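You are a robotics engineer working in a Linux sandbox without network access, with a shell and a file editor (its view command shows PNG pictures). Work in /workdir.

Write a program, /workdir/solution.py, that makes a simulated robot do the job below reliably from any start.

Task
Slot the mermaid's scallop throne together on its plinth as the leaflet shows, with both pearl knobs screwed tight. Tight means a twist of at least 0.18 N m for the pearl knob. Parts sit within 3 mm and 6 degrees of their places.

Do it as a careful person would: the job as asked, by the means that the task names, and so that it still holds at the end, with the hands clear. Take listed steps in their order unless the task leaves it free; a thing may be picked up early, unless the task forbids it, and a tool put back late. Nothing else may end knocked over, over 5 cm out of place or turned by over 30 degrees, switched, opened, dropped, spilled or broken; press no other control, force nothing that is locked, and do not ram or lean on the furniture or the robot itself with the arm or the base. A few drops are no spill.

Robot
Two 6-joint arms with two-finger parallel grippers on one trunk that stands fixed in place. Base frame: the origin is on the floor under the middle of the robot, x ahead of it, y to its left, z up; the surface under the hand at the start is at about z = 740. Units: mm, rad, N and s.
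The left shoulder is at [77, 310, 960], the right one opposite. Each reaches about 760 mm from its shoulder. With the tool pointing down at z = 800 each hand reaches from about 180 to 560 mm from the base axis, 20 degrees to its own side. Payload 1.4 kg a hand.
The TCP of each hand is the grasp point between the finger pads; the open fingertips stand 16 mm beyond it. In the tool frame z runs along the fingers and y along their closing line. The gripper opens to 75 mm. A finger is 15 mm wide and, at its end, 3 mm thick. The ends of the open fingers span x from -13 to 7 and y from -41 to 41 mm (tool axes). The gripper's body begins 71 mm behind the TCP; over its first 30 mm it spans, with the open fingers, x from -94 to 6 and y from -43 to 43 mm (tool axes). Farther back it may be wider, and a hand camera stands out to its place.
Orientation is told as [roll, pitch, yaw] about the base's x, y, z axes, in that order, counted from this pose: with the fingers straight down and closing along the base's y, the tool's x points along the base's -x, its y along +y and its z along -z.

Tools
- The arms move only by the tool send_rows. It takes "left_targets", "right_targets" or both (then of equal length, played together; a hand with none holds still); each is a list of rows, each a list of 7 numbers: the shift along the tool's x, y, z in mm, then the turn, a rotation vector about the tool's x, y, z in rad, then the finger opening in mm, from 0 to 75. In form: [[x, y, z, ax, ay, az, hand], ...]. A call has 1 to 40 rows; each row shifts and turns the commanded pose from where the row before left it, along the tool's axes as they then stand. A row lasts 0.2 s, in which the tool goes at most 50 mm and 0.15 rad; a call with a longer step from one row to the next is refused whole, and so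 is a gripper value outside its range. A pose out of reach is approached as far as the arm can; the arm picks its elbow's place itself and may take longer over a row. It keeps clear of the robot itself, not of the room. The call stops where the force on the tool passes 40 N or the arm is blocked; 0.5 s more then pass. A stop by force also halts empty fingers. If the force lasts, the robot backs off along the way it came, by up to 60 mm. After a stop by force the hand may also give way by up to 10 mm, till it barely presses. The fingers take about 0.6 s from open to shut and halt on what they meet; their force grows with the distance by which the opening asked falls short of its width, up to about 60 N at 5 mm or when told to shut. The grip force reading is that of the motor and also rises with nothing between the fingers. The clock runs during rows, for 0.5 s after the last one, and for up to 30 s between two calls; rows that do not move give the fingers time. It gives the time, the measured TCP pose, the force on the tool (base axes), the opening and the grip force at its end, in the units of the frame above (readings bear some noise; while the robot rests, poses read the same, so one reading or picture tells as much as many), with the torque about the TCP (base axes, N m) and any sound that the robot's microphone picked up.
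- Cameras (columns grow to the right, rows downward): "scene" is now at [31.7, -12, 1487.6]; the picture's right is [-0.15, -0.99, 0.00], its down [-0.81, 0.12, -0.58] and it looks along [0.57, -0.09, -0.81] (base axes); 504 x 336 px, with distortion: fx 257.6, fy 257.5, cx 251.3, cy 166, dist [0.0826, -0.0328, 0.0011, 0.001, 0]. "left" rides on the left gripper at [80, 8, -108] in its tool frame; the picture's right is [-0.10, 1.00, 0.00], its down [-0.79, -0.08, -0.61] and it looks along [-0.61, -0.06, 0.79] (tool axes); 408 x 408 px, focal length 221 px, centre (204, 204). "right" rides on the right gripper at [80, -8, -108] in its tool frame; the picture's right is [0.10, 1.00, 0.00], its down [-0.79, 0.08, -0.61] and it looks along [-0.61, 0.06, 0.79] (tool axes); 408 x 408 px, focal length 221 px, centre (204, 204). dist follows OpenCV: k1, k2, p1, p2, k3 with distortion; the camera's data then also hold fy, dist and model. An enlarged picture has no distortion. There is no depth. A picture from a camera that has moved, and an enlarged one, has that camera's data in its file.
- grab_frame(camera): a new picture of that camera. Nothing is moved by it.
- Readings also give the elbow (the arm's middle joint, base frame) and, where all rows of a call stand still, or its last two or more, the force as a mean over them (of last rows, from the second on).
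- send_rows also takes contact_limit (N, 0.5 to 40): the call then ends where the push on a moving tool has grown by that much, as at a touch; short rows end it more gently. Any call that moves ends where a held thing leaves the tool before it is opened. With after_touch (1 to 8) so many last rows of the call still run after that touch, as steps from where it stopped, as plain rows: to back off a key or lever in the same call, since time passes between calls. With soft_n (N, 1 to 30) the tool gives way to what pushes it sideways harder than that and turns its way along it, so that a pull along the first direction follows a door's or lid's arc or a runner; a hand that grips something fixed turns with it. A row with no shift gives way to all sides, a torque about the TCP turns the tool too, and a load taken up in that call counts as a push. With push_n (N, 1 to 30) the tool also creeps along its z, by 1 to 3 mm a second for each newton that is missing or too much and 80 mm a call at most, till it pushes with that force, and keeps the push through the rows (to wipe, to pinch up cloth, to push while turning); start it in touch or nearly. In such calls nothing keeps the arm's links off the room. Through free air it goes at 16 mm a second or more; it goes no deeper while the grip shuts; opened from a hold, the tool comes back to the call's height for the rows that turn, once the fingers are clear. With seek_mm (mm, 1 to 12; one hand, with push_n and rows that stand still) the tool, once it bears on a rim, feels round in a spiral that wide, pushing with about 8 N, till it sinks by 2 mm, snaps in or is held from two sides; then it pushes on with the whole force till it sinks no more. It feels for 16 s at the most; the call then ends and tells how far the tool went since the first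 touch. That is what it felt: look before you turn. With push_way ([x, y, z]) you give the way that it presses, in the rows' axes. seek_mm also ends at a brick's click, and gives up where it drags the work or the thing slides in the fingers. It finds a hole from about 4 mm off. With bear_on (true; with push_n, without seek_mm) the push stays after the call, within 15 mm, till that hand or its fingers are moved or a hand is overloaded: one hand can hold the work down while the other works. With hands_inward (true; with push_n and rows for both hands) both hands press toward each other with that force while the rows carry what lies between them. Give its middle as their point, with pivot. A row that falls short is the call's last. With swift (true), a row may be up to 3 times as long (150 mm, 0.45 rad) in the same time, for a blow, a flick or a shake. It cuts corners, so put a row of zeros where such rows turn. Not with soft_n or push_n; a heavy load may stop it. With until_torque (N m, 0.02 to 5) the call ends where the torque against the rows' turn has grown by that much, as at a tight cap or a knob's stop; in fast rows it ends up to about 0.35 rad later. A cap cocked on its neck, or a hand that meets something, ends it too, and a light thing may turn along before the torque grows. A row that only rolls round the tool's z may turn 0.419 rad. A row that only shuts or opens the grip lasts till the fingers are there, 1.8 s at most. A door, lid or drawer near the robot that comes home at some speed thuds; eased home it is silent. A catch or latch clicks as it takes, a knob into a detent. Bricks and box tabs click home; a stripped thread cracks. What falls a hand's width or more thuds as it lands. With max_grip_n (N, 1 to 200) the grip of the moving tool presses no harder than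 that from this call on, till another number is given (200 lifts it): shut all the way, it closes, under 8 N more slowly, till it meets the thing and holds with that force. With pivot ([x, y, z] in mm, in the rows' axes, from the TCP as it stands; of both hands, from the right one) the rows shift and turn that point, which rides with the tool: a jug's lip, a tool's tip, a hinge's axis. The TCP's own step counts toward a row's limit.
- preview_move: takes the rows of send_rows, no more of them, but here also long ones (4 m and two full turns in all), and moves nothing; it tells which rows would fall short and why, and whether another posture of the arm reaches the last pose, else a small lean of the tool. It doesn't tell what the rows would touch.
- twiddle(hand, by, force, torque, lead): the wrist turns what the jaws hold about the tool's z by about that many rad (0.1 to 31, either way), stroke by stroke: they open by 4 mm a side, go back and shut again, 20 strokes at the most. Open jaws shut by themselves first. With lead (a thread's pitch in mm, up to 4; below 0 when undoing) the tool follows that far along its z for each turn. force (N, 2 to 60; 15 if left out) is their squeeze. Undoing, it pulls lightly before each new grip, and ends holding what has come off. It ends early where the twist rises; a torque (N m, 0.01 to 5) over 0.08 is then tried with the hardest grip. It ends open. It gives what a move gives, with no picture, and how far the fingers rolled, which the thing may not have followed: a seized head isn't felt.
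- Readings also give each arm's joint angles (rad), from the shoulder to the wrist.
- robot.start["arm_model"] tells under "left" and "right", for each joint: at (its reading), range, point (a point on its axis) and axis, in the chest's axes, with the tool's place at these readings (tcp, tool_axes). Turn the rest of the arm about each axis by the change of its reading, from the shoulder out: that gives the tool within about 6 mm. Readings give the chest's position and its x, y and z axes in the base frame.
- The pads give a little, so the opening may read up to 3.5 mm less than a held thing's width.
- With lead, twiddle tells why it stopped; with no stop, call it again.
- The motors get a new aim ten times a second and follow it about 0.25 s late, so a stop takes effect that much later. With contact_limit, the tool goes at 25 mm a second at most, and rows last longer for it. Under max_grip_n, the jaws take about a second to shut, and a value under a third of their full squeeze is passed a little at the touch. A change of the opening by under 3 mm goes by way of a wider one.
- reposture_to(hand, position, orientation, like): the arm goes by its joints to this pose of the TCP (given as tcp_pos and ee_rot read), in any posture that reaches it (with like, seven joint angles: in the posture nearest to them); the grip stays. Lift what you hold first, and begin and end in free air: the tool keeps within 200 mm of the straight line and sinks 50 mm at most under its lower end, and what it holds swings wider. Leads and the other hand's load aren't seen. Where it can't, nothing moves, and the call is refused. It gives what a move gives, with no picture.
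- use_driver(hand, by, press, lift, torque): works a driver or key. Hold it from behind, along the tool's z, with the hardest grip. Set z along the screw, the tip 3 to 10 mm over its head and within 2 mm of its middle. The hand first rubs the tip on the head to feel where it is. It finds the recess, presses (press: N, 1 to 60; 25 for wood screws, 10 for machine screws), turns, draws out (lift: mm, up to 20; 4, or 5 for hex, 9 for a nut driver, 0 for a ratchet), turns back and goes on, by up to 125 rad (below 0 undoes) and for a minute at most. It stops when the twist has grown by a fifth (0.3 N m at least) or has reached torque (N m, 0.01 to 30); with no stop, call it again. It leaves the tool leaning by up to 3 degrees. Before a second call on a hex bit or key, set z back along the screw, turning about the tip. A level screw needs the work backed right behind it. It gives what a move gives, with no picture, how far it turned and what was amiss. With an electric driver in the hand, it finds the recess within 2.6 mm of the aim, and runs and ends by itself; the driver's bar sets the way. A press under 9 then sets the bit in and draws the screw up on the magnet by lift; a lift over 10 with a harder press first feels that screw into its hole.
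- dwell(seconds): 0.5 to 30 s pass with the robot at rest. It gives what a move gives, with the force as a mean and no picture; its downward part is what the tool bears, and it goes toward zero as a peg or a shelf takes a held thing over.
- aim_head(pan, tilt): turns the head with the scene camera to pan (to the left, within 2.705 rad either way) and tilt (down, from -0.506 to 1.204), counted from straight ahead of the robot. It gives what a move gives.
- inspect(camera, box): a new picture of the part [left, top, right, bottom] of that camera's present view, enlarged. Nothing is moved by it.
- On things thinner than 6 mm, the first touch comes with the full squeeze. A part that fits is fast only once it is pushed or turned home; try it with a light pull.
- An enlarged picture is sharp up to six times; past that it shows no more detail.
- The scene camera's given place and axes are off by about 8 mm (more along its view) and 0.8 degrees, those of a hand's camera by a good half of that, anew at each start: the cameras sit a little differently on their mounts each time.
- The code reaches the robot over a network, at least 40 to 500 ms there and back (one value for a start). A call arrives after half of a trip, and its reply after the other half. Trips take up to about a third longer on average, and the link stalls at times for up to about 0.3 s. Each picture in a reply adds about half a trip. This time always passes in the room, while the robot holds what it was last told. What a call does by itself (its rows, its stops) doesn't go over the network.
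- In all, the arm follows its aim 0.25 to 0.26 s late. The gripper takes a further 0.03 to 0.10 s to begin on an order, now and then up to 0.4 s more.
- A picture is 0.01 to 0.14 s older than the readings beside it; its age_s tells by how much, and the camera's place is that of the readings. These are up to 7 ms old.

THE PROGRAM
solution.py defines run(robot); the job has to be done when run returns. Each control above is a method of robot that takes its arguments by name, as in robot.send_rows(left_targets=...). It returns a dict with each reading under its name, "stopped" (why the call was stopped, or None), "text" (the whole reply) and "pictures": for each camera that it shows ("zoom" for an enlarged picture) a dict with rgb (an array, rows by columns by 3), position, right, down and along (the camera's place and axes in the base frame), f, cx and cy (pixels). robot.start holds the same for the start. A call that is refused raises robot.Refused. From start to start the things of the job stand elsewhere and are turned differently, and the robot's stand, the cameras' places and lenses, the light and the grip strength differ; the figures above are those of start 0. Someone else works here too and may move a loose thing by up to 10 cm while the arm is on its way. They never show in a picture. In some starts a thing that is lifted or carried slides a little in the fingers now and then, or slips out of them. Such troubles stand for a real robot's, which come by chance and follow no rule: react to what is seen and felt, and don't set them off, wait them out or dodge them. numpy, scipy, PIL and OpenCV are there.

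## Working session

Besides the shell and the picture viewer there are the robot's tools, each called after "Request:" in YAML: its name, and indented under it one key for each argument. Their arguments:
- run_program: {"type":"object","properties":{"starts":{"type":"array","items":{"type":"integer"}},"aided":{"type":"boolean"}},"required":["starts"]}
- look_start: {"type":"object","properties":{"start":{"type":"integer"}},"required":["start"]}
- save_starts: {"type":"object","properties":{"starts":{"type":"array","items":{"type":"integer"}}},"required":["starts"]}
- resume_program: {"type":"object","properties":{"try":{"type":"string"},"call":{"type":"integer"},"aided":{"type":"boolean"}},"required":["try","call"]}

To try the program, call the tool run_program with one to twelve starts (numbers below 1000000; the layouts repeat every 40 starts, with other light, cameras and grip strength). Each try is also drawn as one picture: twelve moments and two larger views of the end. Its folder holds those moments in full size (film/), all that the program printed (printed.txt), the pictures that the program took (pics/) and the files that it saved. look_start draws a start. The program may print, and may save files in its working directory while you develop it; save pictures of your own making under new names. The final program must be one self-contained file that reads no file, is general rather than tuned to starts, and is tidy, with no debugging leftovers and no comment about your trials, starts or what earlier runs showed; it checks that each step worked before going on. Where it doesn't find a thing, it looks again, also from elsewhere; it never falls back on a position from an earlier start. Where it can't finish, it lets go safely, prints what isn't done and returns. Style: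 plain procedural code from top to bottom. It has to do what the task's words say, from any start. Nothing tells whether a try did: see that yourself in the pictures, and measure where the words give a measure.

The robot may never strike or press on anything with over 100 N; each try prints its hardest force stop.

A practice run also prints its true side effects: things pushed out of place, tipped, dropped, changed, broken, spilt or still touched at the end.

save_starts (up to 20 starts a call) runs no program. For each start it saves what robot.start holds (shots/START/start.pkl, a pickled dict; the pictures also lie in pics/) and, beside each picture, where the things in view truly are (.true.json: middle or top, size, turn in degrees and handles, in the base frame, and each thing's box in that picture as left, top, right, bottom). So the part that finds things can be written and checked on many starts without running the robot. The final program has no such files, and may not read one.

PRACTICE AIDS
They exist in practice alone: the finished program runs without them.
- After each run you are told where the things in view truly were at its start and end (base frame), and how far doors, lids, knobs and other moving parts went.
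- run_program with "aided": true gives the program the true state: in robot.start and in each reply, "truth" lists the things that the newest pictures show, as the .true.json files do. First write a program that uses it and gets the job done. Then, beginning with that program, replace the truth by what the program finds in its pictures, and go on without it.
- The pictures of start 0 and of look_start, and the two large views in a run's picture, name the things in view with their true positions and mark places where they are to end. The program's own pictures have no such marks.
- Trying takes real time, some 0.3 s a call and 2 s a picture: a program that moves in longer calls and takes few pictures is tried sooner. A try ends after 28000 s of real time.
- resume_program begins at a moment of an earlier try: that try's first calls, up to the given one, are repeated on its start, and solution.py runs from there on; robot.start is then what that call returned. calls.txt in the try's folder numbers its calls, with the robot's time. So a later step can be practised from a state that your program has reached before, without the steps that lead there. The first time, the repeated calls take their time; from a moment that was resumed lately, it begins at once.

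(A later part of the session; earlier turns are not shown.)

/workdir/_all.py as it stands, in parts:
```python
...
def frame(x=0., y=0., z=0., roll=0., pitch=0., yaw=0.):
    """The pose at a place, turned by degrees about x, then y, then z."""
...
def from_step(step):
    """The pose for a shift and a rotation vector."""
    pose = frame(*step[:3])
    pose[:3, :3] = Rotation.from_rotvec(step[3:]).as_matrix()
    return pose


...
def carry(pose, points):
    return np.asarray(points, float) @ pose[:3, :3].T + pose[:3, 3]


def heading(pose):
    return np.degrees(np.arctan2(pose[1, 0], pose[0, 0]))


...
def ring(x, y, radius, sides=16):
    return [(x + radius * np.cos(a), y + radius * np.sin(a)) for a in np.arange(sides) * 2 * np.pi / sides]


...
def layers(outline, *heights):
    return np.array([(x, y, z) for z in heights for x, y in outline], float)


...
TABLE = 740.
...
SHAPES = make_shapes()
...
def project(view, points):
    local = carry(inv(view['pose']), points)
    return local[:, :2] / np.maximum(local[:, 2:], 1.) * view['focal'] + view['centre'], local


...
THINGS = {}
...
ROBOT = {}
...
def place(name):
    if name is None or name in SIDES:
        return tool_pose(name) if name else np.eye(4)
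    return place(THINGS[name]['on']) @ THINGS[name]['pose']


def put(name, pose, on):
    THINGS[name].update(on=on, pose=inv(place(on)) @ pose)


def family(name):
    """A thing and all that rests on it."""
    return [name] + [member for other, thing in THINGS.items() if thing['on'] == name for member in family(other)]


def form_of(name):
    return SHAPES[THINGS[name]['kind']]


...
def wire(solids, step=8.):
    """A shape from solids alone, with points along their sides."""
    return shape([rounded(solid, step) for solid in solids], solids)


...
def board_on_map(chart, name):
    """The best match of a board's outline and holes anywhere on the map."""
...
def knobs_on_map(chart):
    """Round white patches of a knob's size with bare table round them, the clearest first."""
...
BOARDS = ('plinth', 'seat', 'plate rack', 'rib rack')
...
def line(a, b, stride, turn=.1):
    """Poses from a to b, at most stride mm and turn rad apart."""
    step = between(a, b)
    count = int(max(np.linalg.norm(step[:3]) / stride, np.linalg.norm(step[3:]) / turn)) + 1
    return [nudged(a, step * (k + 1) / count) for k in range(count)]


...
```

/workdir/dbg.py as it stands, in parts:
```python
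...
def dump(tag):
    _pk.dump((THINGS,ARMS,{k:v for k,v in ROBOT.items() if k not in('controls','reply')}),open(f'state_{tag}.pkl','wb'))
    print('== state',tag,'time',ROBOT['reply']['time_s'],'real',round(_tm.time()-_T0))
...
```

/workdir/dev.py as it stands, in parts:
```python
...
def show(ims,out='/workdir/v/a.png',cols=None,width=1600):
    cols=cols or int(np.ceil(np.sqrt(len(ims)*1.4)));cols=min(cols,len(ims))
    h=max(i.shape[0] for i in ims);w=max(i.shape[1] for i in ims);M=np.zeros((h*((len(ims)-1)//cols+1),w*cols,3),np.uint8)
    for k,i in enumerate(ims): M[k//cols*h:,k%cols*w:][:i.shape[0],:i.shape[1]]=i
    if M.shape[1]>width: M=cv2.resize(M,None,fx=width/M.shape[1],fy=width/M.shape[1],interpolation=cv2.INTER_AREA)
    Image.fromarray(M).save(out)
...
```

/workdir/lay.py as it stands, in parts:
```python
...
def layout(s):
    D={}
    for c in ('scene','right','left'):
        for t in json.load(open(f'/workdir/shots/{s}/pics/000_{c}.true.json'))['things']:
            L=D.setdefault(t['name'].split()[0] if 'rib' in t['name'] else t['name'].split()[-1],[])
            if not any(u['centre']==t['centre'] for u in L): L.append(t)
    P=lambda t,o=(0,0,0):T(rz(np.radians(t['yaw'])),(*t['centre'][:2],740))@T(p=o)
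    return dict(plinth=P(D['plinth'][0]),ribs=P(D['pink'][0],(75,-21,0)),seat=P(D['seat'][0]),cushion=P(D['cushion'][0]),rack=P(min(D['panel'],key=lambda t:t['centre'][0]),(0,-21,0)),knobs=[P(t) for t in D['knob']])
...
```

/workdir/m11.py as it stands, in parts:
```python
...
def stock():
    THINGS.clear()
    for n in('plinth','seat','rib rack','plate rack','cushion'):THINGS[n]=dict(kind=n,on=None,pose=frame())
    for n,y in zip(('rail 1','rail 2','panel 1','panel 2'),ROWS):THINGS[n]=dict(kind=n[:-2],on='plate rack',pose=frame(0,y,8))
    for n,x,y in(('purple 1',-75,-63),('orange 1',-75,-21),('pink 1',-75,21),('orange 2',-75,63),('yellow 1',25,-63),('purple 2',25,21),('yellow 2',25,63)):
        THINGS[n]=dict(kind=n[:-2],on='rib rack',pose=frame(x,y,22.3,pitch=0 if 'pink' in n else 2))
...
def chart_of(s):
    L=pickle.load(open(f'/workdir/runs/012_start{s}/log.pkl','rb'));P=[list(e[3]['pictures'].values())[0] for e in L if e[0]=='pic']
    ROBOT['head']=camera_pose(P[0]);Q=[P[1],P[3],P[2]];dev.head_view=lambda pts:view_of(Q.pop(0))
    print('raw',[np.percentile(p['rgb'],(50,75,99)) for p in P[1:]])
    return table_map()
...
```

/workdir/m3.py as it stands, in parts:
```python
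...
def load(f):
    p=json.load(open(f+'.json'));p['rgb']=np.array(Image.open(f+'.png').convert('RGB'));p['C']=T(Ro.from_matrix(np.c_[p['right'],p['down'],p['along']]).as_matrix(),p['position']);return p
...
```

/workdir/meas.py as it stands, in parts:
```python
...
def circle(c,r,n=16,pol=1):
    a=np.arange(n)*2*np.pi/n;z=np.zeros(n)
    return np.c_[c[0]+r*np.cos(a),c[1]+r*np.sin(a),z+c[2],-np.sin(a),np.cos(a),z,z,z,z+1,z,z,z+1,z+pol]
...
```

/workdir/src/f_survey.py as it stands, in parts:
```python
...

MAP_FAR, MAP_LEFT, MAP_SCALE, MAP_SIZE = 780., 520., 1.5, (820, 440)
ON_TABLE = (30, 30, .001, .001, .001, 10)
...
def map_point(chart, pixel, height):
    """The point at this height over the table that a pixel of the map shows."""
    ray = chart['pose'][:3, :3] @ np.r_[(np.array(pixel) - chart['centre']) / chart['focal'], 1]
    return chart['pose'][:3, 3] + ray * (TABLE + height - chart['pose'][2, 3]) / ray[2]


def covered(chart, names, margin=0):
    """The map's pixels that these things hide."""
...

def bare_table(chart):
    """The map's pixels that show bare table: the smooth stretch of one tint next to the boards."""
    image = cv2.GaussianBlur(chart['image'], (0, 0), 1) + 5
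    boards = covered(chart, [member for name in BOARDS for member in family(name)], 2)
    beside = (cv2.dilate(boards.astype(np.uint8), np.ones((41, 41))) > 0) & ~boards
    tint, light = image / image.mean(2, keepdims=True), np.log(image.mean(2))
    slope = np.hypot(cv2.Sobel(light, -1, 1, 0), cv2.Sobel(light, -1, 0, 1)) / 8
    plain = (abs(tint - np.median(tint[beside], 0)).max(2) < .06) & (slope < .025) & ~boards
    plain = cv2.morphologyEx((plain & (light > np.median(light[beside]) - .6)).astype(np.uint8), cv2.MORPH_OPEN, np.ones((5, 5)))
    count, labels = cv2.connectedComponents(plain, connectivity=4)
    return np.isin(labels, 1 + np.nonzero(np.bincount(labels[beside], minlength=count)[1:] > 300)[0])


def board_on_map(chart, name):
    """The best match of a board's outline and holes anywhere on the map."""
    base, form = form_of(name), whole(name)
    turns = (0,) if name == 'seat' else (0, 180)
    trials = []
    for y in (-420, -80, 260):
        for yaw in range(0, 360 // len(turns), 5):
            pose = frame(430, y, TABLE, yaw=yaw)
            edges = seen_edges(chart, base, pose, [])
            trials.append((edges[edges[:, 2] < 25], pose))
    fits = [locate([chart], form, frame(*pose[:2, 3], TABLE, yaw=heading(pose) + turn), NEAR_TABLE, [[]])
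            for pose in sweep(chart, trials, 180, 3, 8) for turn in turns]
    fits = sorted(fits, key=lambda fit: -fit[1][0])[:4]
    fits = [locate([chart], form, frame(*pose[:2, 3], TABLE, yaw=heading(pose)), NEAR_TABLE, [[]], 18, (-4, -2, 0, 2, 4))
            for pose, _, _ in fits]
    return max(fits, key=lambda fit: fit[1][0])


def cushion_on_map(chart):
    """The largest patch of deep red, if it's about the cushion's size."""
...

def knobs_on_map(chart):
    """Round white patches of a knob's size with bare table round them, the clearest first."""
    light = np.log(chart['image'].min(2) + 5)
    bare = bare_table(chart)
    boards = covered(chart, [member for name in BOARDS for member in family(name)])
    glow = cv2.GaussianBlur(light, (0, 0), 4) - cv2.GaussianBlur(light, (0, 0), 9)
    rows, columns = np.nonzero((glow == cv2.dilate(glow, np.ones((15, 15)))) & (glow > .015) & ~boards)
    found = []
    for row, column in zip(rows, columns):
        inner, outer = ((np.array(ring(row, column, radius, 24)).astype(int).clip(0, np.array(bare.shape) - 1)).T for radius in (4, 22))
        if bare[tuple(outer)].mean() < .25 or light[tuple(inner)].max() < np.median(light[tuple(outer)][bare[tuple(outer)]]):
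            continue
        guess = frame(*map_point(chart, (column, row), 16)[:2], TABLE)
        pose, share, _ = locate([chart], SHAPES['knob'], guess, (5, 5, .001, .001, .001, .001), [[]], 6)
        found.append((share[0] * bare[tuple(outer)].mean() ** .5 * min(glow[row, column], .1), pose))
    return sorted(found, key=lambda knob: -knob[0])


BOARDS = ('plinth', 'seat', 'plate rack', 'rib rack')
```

View /workdir/v/a.png

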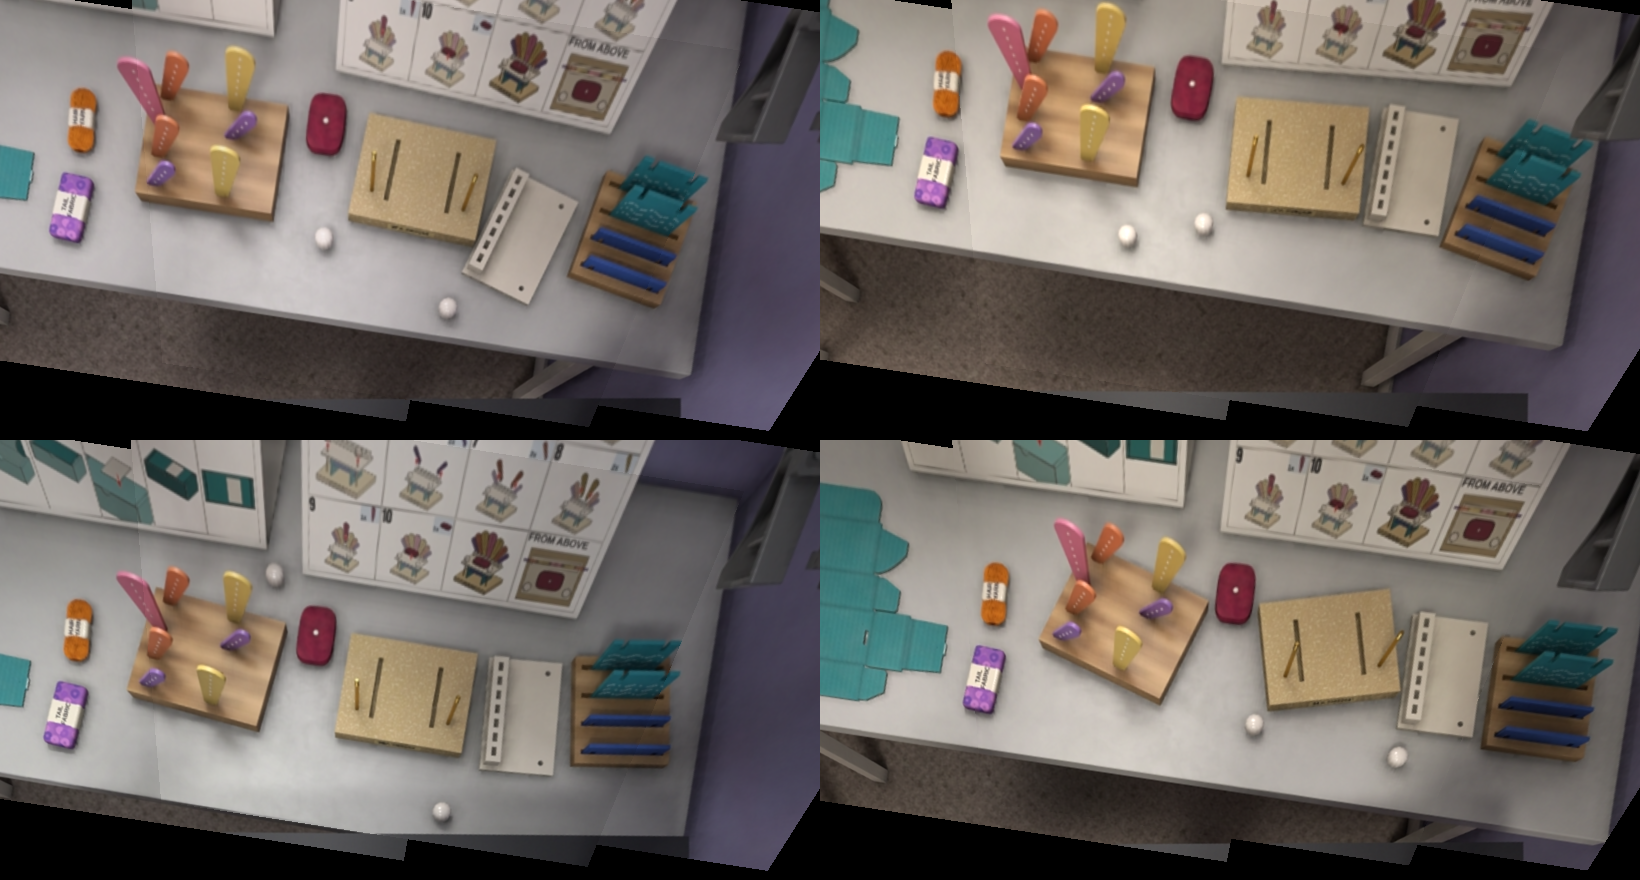

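View /workdir/v/b.png

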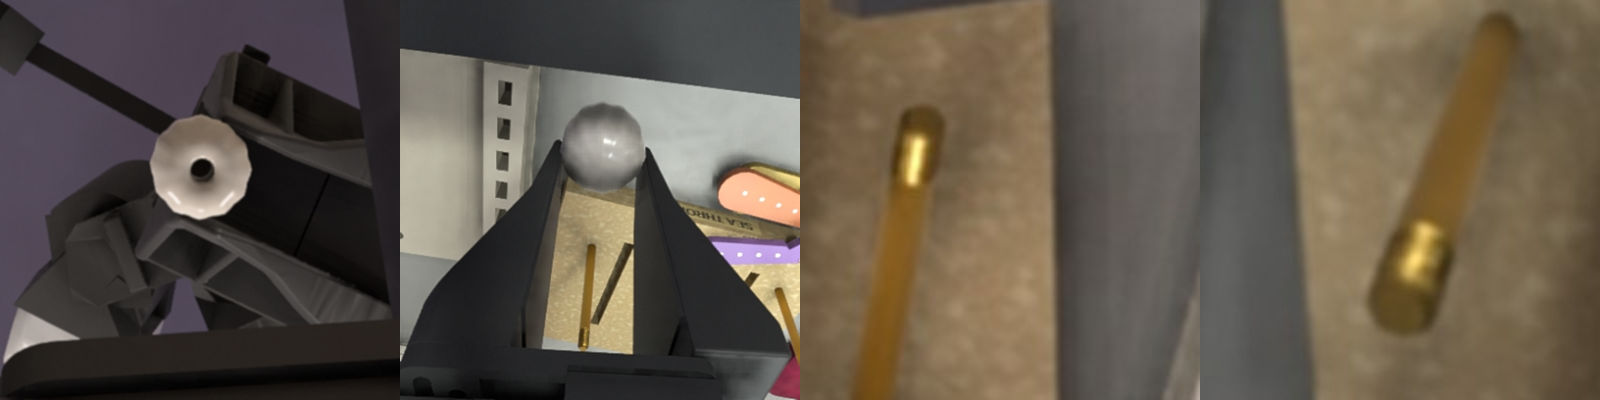

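```bash
cd /workdir; cat > m14.py <<'E'
from m11 import *
import dev
stock();out={}
for s in range(10):
    v=chart_of(s)
    for n in BOARDS: THINGS[n]['pose']=board_on_map(v,n)[0]
    out[s]=({k:x for k,x in v.items() if isinstance(k,str)},{n:THINGS[n]['pose'] for n in BOARDS})
pickle.dump(out,open('charts.pkl','wb'))
E
time python3 m14.py >/dev/null; cat > m15.py <<'E'
from m11 import *
C=pickle.load(open('charts.pkl','rb'));stock();ims=[]
for s,(v,B) in C.items():
    for n in B: THINGS[n]['pose']=B[n]
    L=lay.layout(s);t=time.time();K=knobs_on_map(v)
    print(s,[(round(float(k[0]),3),round(min(np.linalg.norm((k[1]-t)[:2,3]) for t in L['knobs']))) for k in K[:5]],time.time()-t)
    for k in K[:5]:
        u=project(v,carry(k[1],[(0,0,12)]))[0][0]
        ims.append(cv2.resize(cv2.getRectSubPix((v['image']*1.2).clip(0,255).astype(np.uint8),(50,50),tuple(u)),(125,125),interpolation=cv2.INTER_CUBIC))
show(ims,cols=10)
E
python3 m15.py
```

```text
0 [(0.066, 9), (0.048, 13), (0.038, 404), (0.034, 402), (0.031, 516)] 3.0134754180908203
1 [(0.053, 12), (0.045, 11), (0.042, 399), (0.037, 425), (0.031, 465)] 3.2197046279907227
2 [(0.054, 18), (0.05, 20), (0.036, 297), (0.036, 300), (0.034, 337)] 2.8047192096710205
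3 [(0.06, 3), (0.047, 13), (0.035, 372), (0.033, 288), (0.031, 412)] 2.575361490249634
4 [(0.052, 15), (0.039, 13), (0.036, 368), (0.035, 449), (0.035, 400)] 2.3951611518859863
5 [(0.052, 9), (0.049, 10), (0.042, 396), (0.038, 331), (0.034, 436)] 2.5078508853912354
6 [(0.065, 20), (0.051, 19), (0.037, 309), (0.033, 309), (0.029, 332)] 2.1134819984436035
7 [(0.05, 1), (0.047, 1), (0.041, 321), (0.038, 406), (0.035, 462)] 1.946556806564331
8 [(0.076, 18), (0.047, 17), (0.041, 410), (0.036, 329), (0.036, 399)] 2.36592960357666
9 [(0.054, 15), (0.051, 21), (0.036, 434), (0.033, 645), (0.033, 443)] 2.3786182403564453
real	1m32.202s
user	1m29.243s
sys	0m2.639s
```

View /workdir/v/a.png

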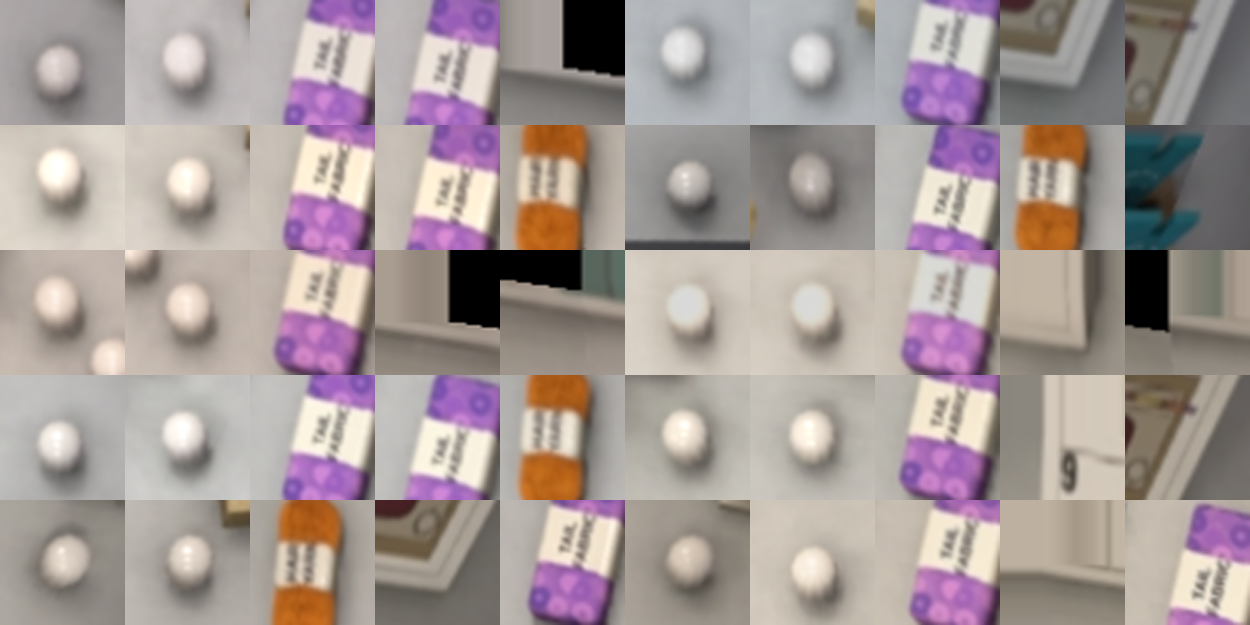

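```bash
cd /workdir; python3 - <<'E'
s=open('src/f_survey.py').read()
i=s.index('def knobs_on_map')
s=s[:i]+'''def knobs_on_map(chart):
    """Pale domes of a knob's size that stand on the table and fall off to all sides, the clearest first."""
    image = cv2.GaussianBlur(chart['image'], (0, 0), 1) + 5
    light, tint = np.log(image.mean(2)), image / image.mean(2, keepdims=True)
    bare, boards = bare_table(chart), covered(chart, on_boards())
    coloured = abs(tint - np.median(tint[bare], 0)).max(2) > .12
    glow = cv2.GaussianBlur(light, (0, 0), 5) - cv2.GaussianBlur(light, (0, 0), 9)
    found = []
    for row, column in zip(*np.nonzero((glow == cv2.dilate(glow, np.ones((15, 15)))) & (glow > .005) & ~boards)):
        rings = np.array([ring(row, column, radius) for radius in (4, 7, 10, 12, 14, 22)]).round().astype(int)
        rings = tuple(rings.clip(0, np.array(bare.shape) - 1).transpose(2, 0, 1))
        fall = light[rings][0] - light[rings][2:5].min(0)
        if (bare | boards)[rings][5].mean() > .45 and (coloured & ~boards)[rings][:4].mean() < .08:
            found.append((np.percentile(fall, 15), frame(*map_point(chart, (column, row), 16)[:2], TABLE)))
    return [pose for fall, pose in sorted(found, key=lambda knob: -knob[0]) if fall > .05]


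def note_clutter(chart):
    """Notes the table's outline, and whatever else stands on it as things to keep clear of."""
    known = covered(chart, THINGS, 8)
    free = cv2.morphologyEx((bare_table(chart) | known).astype(np.uint8), cv2.MORPH_CLOSE, np.ones((9, 9)))
    hull = cv2.convexHull(cv2.findNonZero(bare_table(chart).astype(np.uint8)))
    ROBOT['table'] = ConvexHull([map_point(chart, pixel, 0)[:2] for pixel in hull[:, 0]]).equations
    inside = cv2.erode(cv2.fillConvexPoly(np.zeros_like(free), hull, 1), np.ones((13, 13)))
    rest = cv2.morphologyEx(inside & (1 - free), cv2.MORPH_OPEN, np.ones((11, 11)))
    for number, patch in enumerate(cv2.findContours(rest, cv2.RETR_EXTERNAL, cv2.CHAIN_APPROX_SIMPLE)[0]):
        outline = [map_point(chart, pixel, 0)[:2] for pixel in cv2.approxPolyDP(cv2.convexHull(patch), 3, True)[:, 0]]
        if len(outline) > 2:
            tall = np.ptp(outline, axis=0)[1] > 250
            SHAPES[f'clutter {number}'] = wire([layers(outline, 0, 260 if tall else 35)], 15.)
            THINGS[f'clutter {number}'] = dict(kind=f'clutter {number}', on=None, pose=frame(z=TABLE))


def level_head():
    """Corrects the head camera's height and tilt, so that the boards that it has found lie flat on the table."""
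    rows, misses = [], []
    for pose in map(place, BOARDS):
        rows += [np.r_[1, pose[0, 3] - 430, pose[1, 3]] / 1.5, (0, 125, 0), (0, 0, 125)]
        misses += [(pose[2, 3] - TABLE) / 1.5, -125 * pose[0, 2], -125 * pose[1, 2]]
    rise, slope_x, slope_y = np.linalg.lstsq(np.array(rows), misses, rcond=None)[0]
    correction = frame(430, 0, TABLE) @ from_step(np.r_[0, 0, -rise, -slope_y, slope_x, 0]) @ frame(-430, 0, -TABLE)
    ROBOT['head'] = correction @ ROBOT['head']
    for name in BOARDS:
        put(name, flat(correction @ place(name)), None)
    return correction
'''
s=s.replace("boards = covered(chart, [member for name in BOARDS for member in family(name)], 2)","boards = covered(chart, on_boards(), 2)")
s=s.replace('''def bare_table(chart):''','''def on_boards():
    return [member for name in BOARDS for member in family(name)]


def flat(pose):
    return frame(*pose[:2, 3], TABLE, yaw=heading(pose))


def bare_table(chart):''')
s=s.replace("MAP_FAR, MAP_LEFT,","BOARDS = ('plinth', 'seat', 'plate rack', 'rib rack')\nMAP_FAR, MAP_LEFT,")
s=s.replace("frame(*pose[:2, 3], TABLE, yaw=heading(pose) + turn)","flat(pose) @ frame(yaw=turn)").replace("form, frame(*pose[:2, 3], TABLE, yaw=heading(pose)), NEAR","form, flat(pose), NEAR")
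open('src/f_survey.py','w').write(s)
E
cat > m15.py <<'E'
from m11 import *
C=pickle.load(open('charts.pkl','rb'));ims=[];W={}
for s,(v,B) in C.items():
    stock()
    for n in B: THINGS[n]['pose']=B[n]
    ROBOT['head']=frame();c=level_head();v['pose']=c@v['pose']
    L=lay.layout(s);t=time.time();K=knobs_on_map(v)
    off=(place('plinth')-L['plinth'])[:2,3]
    print(s,off,[min((((k-t)[:2,3]-off) for t in L['knobs']),key=np.linalg.norm) for k in K[:5]],time.time()-t)
    for i in(1,2):THINGS[f'knob {i}']=dict(kind='knob',on=None,pose=K[i-1])
    put('cushion',cushion_on_map(v),None)
    note_clutter(v)
    im=(v['image']*1.2).clip(0,255).astype(np.uint8)
    for n in THINGS:
        if 'clutter' in n:
            P=form_of(n)['solids'][0];u=project(v,carry(place(n),P[P[:,2]==0]))[0];cv2.polylines(im,[u.astype(np.int32)],True,(255,0,0) if P[:,2].max()>100 else (0,0,255),2)
    yy,xx=np.mgrid[:440,:820];P=np.stack([780-yy*1.5,520-xx*1.5,1+0*xx],-1);im[abs((P@ROBOT['table'].T).max(-1))<1.5]=(0,255,0)
    ims.append(im);W[s]=(dict(THINGS),dict(SHAPES),ROBOT['table'])
pickle.dump(W,open('worlds.pkl','wb'))
show(ims[:9],cols=3,width=1800)
E
sed -i 's/return \[pose for fall, pose in sorted(found, key=lambda knob: -knob\[0\]) if fall > .05\]/print(sorted([round(float(f),2) for f,_ in found])[::-1][:5])\n    &/' src/f_survey.py; python3 m15.py; sed -i '/print(sorted(\[round/d' src/f_survey.py
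```

```text
[0.34, 0.21, 0.04, 0.02, 0.02]
0 [-5.56 13.07] [array([ 0.84, -0.28]), array([-0.05,  1.88])] 0.3093569278717041
[0.25, 0.25, 0.04, 0.02, 0.02]
1 [ 5.91 -9.95] [array([-0.77,  1.99]), array([-0.56,  1.36])] 0.2784693241119385
[0.27, 0.24, 0.07, 0.02, 0.02]
2 [  4.08 -19.68] [array([2.66, 2.93]), array([1.96, 2.74]), array([  77.88, -542.06])] 0.2754993438720703
[0.37, 0.32, 0.04, 0.04, 0.03]
3 [ 1.28 -5.55] [array([ 2.3 , -0.49]), array([1.72, 3.07])] 0.2690911293029785
[0.28, 0.26, 0.05, 0.03, 0.02]
4 [-12.53   7.72] [array([0.38, 1.24]), array([-0.99,  2.54]), array([197.5 , 213.38])] 0.34716796875
[0.14, 0.13, 0.11, 0.03, 0.03]
5 [1.84 7.79] [array([ 107.61, -541.75]), array([-0.27,  1.7 ]), array([1.42, 0.55])] 0.25281691551208496
[0.28, 0.25, 0.03, 0.02, 0.02]
6 [  5.25 -17.9 ] [array([2.33, 4.5 ]), array([4.95, 3.95])] 0.28075075149536133
[0.34, 0.28, 0.03, 0.02, 0.02]
7 [-4.42 -0.38] [array([0.77, 2.81]), array([-0.11,  2.45])] 0.27147746086120605
[0.38, 0.3, 0.03, 0.03, 0.02]
8 [-12.43 -13.21] [array([-0.28,  0.1 ]), array([ 3.06, -0.36])] 0.27515077590942383
[0.34, 0.21, 0.05, 0.05, 0.03]
9 [ 9.14 10.5 ] [array([2.37, 2.28]), array([3.35, 1.6 ]), array([ 161.58, -340.86]), array([ 245.54, -346.6 ])] 0.3796074390411377
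```

View /workdir/v/a.png

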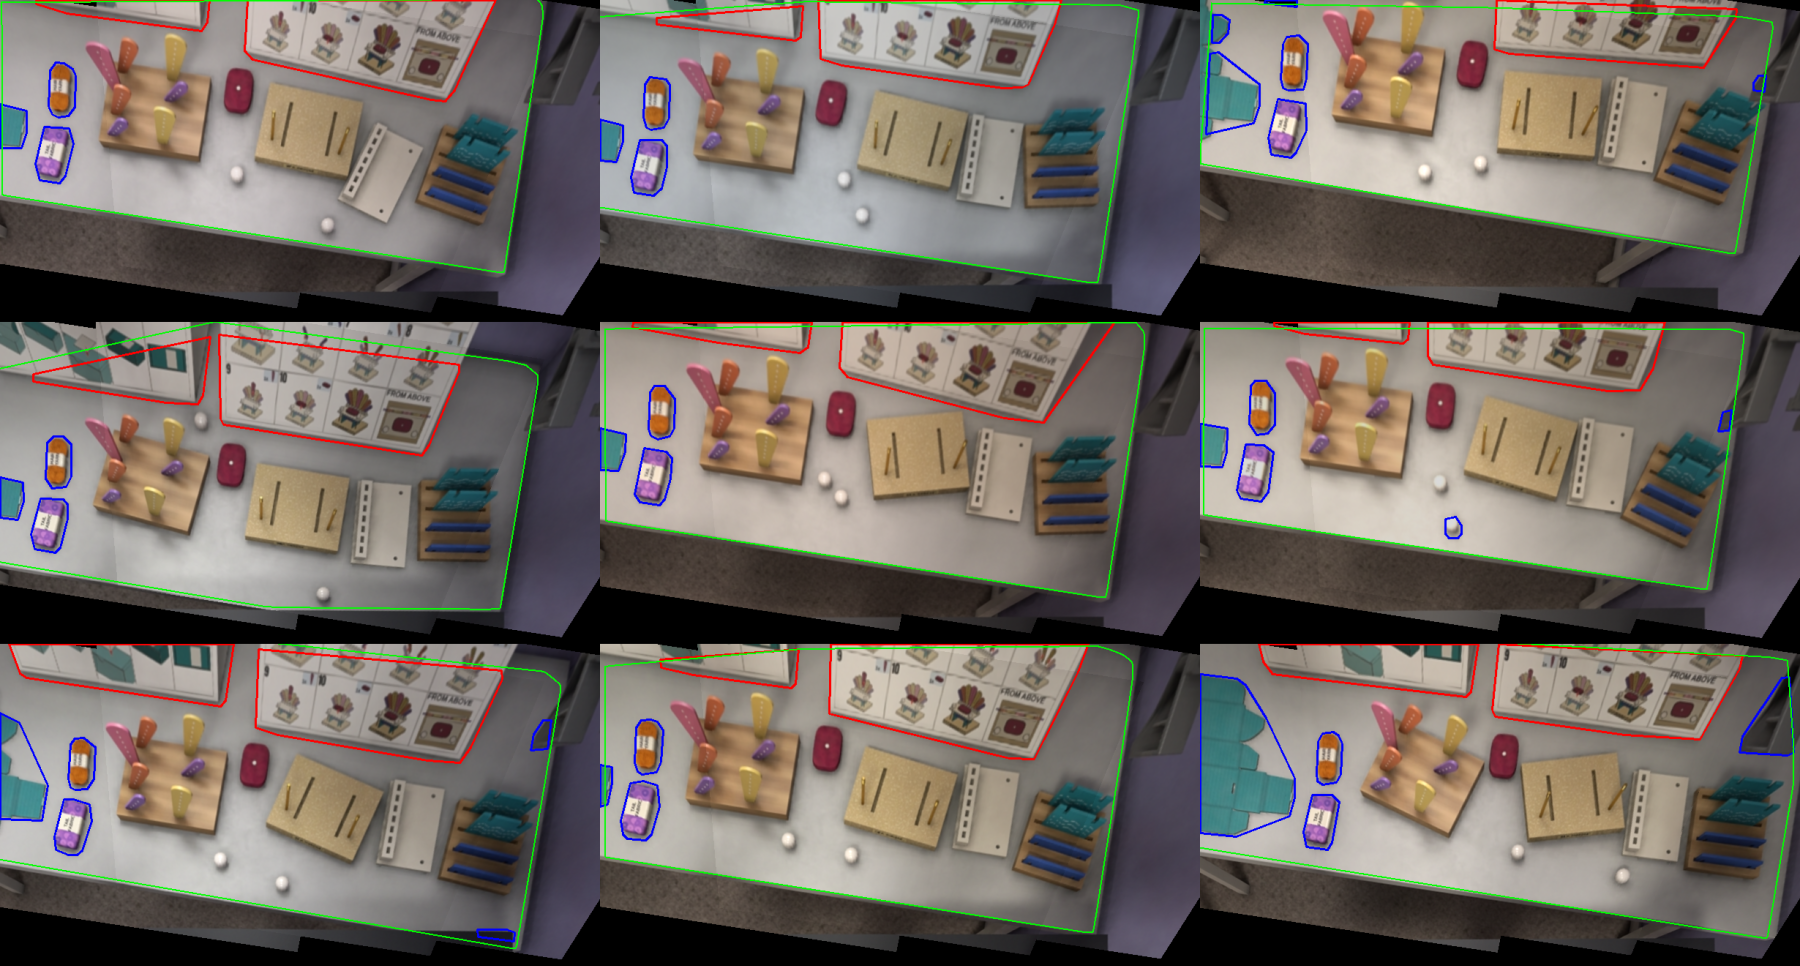

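```bash
cd /workdir; python3 - <<'E'
from dev import *
import json
ims=[]
a=np.array(Image.open('runs/005_start0/pics/003_zoom.png').convert('RGB'))
# rectify leaflet top view by the plinth corners
src=np.float32([(43,229),(257,252),(241,411),(23,392)])
dst=np.float32([(100,100),(860,100),(860,700),(100,700)])
H=cv2.getPerspectiveTransform(src,dst)
w=cv2.warpPerspective(a,H,(960,760),flags=cv2.INTER_CUBIC)
for x in range(-80,81,20): cv2.line(w,(480+4*x,95),(480+4*x,105),(0,255,0))
for y in range(-60,61,20): cv2.line(w,(95,400+4*y),(105,400+4*y),(0,255,0))
for x in(-68,68): cv2.circle(w,(480+4*x,400-140),54,(255,0,0))
cv2.rectangle(w,(480-340,400-220),(480+340,400+220),(255,0,0))
cv2.rectangle(w,(480-168,400-4*8-108),(480+168,400-4*8+108),(0,255,255))
b=np.array(Image.open('shots/17/pics/000_scene.png').convert('RGB'))
show([w,cv2.resize(b,None,fx=1.9,fy=1.9)],cols=2,width=1900)
for f in('shots/17/pics/000_scene.json','runs/008_start17/pics/133_zoom.json'): print(open(f).read())
E
```

```text
{"position": [17.0, 0.8, 1472.8], "right": [0.012, -0.9999, 0.0], "down": [-0.917, -0.011, -0.3988], "along": [0.3988, 0.0048, -0.917], "f": 208.7, "cx": 251.3, "cy": 166.0, "fy": 208.6, "dist": [0.0826, -0.0328, 0.0011, 0.001, 0], "model": "radial", "age_s": 0.04}
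{"position": [114.4, -119.9, 969.7], "right": [-0.0956, 0.9954, -0.0011], "down": [0.7903, 0.0765, 0.608], "along": [0.6053, 0.0573, -0.7939], "f": 451.3, "cx": 204.0, "cy": 204.0, "age_s": 0.022}
```

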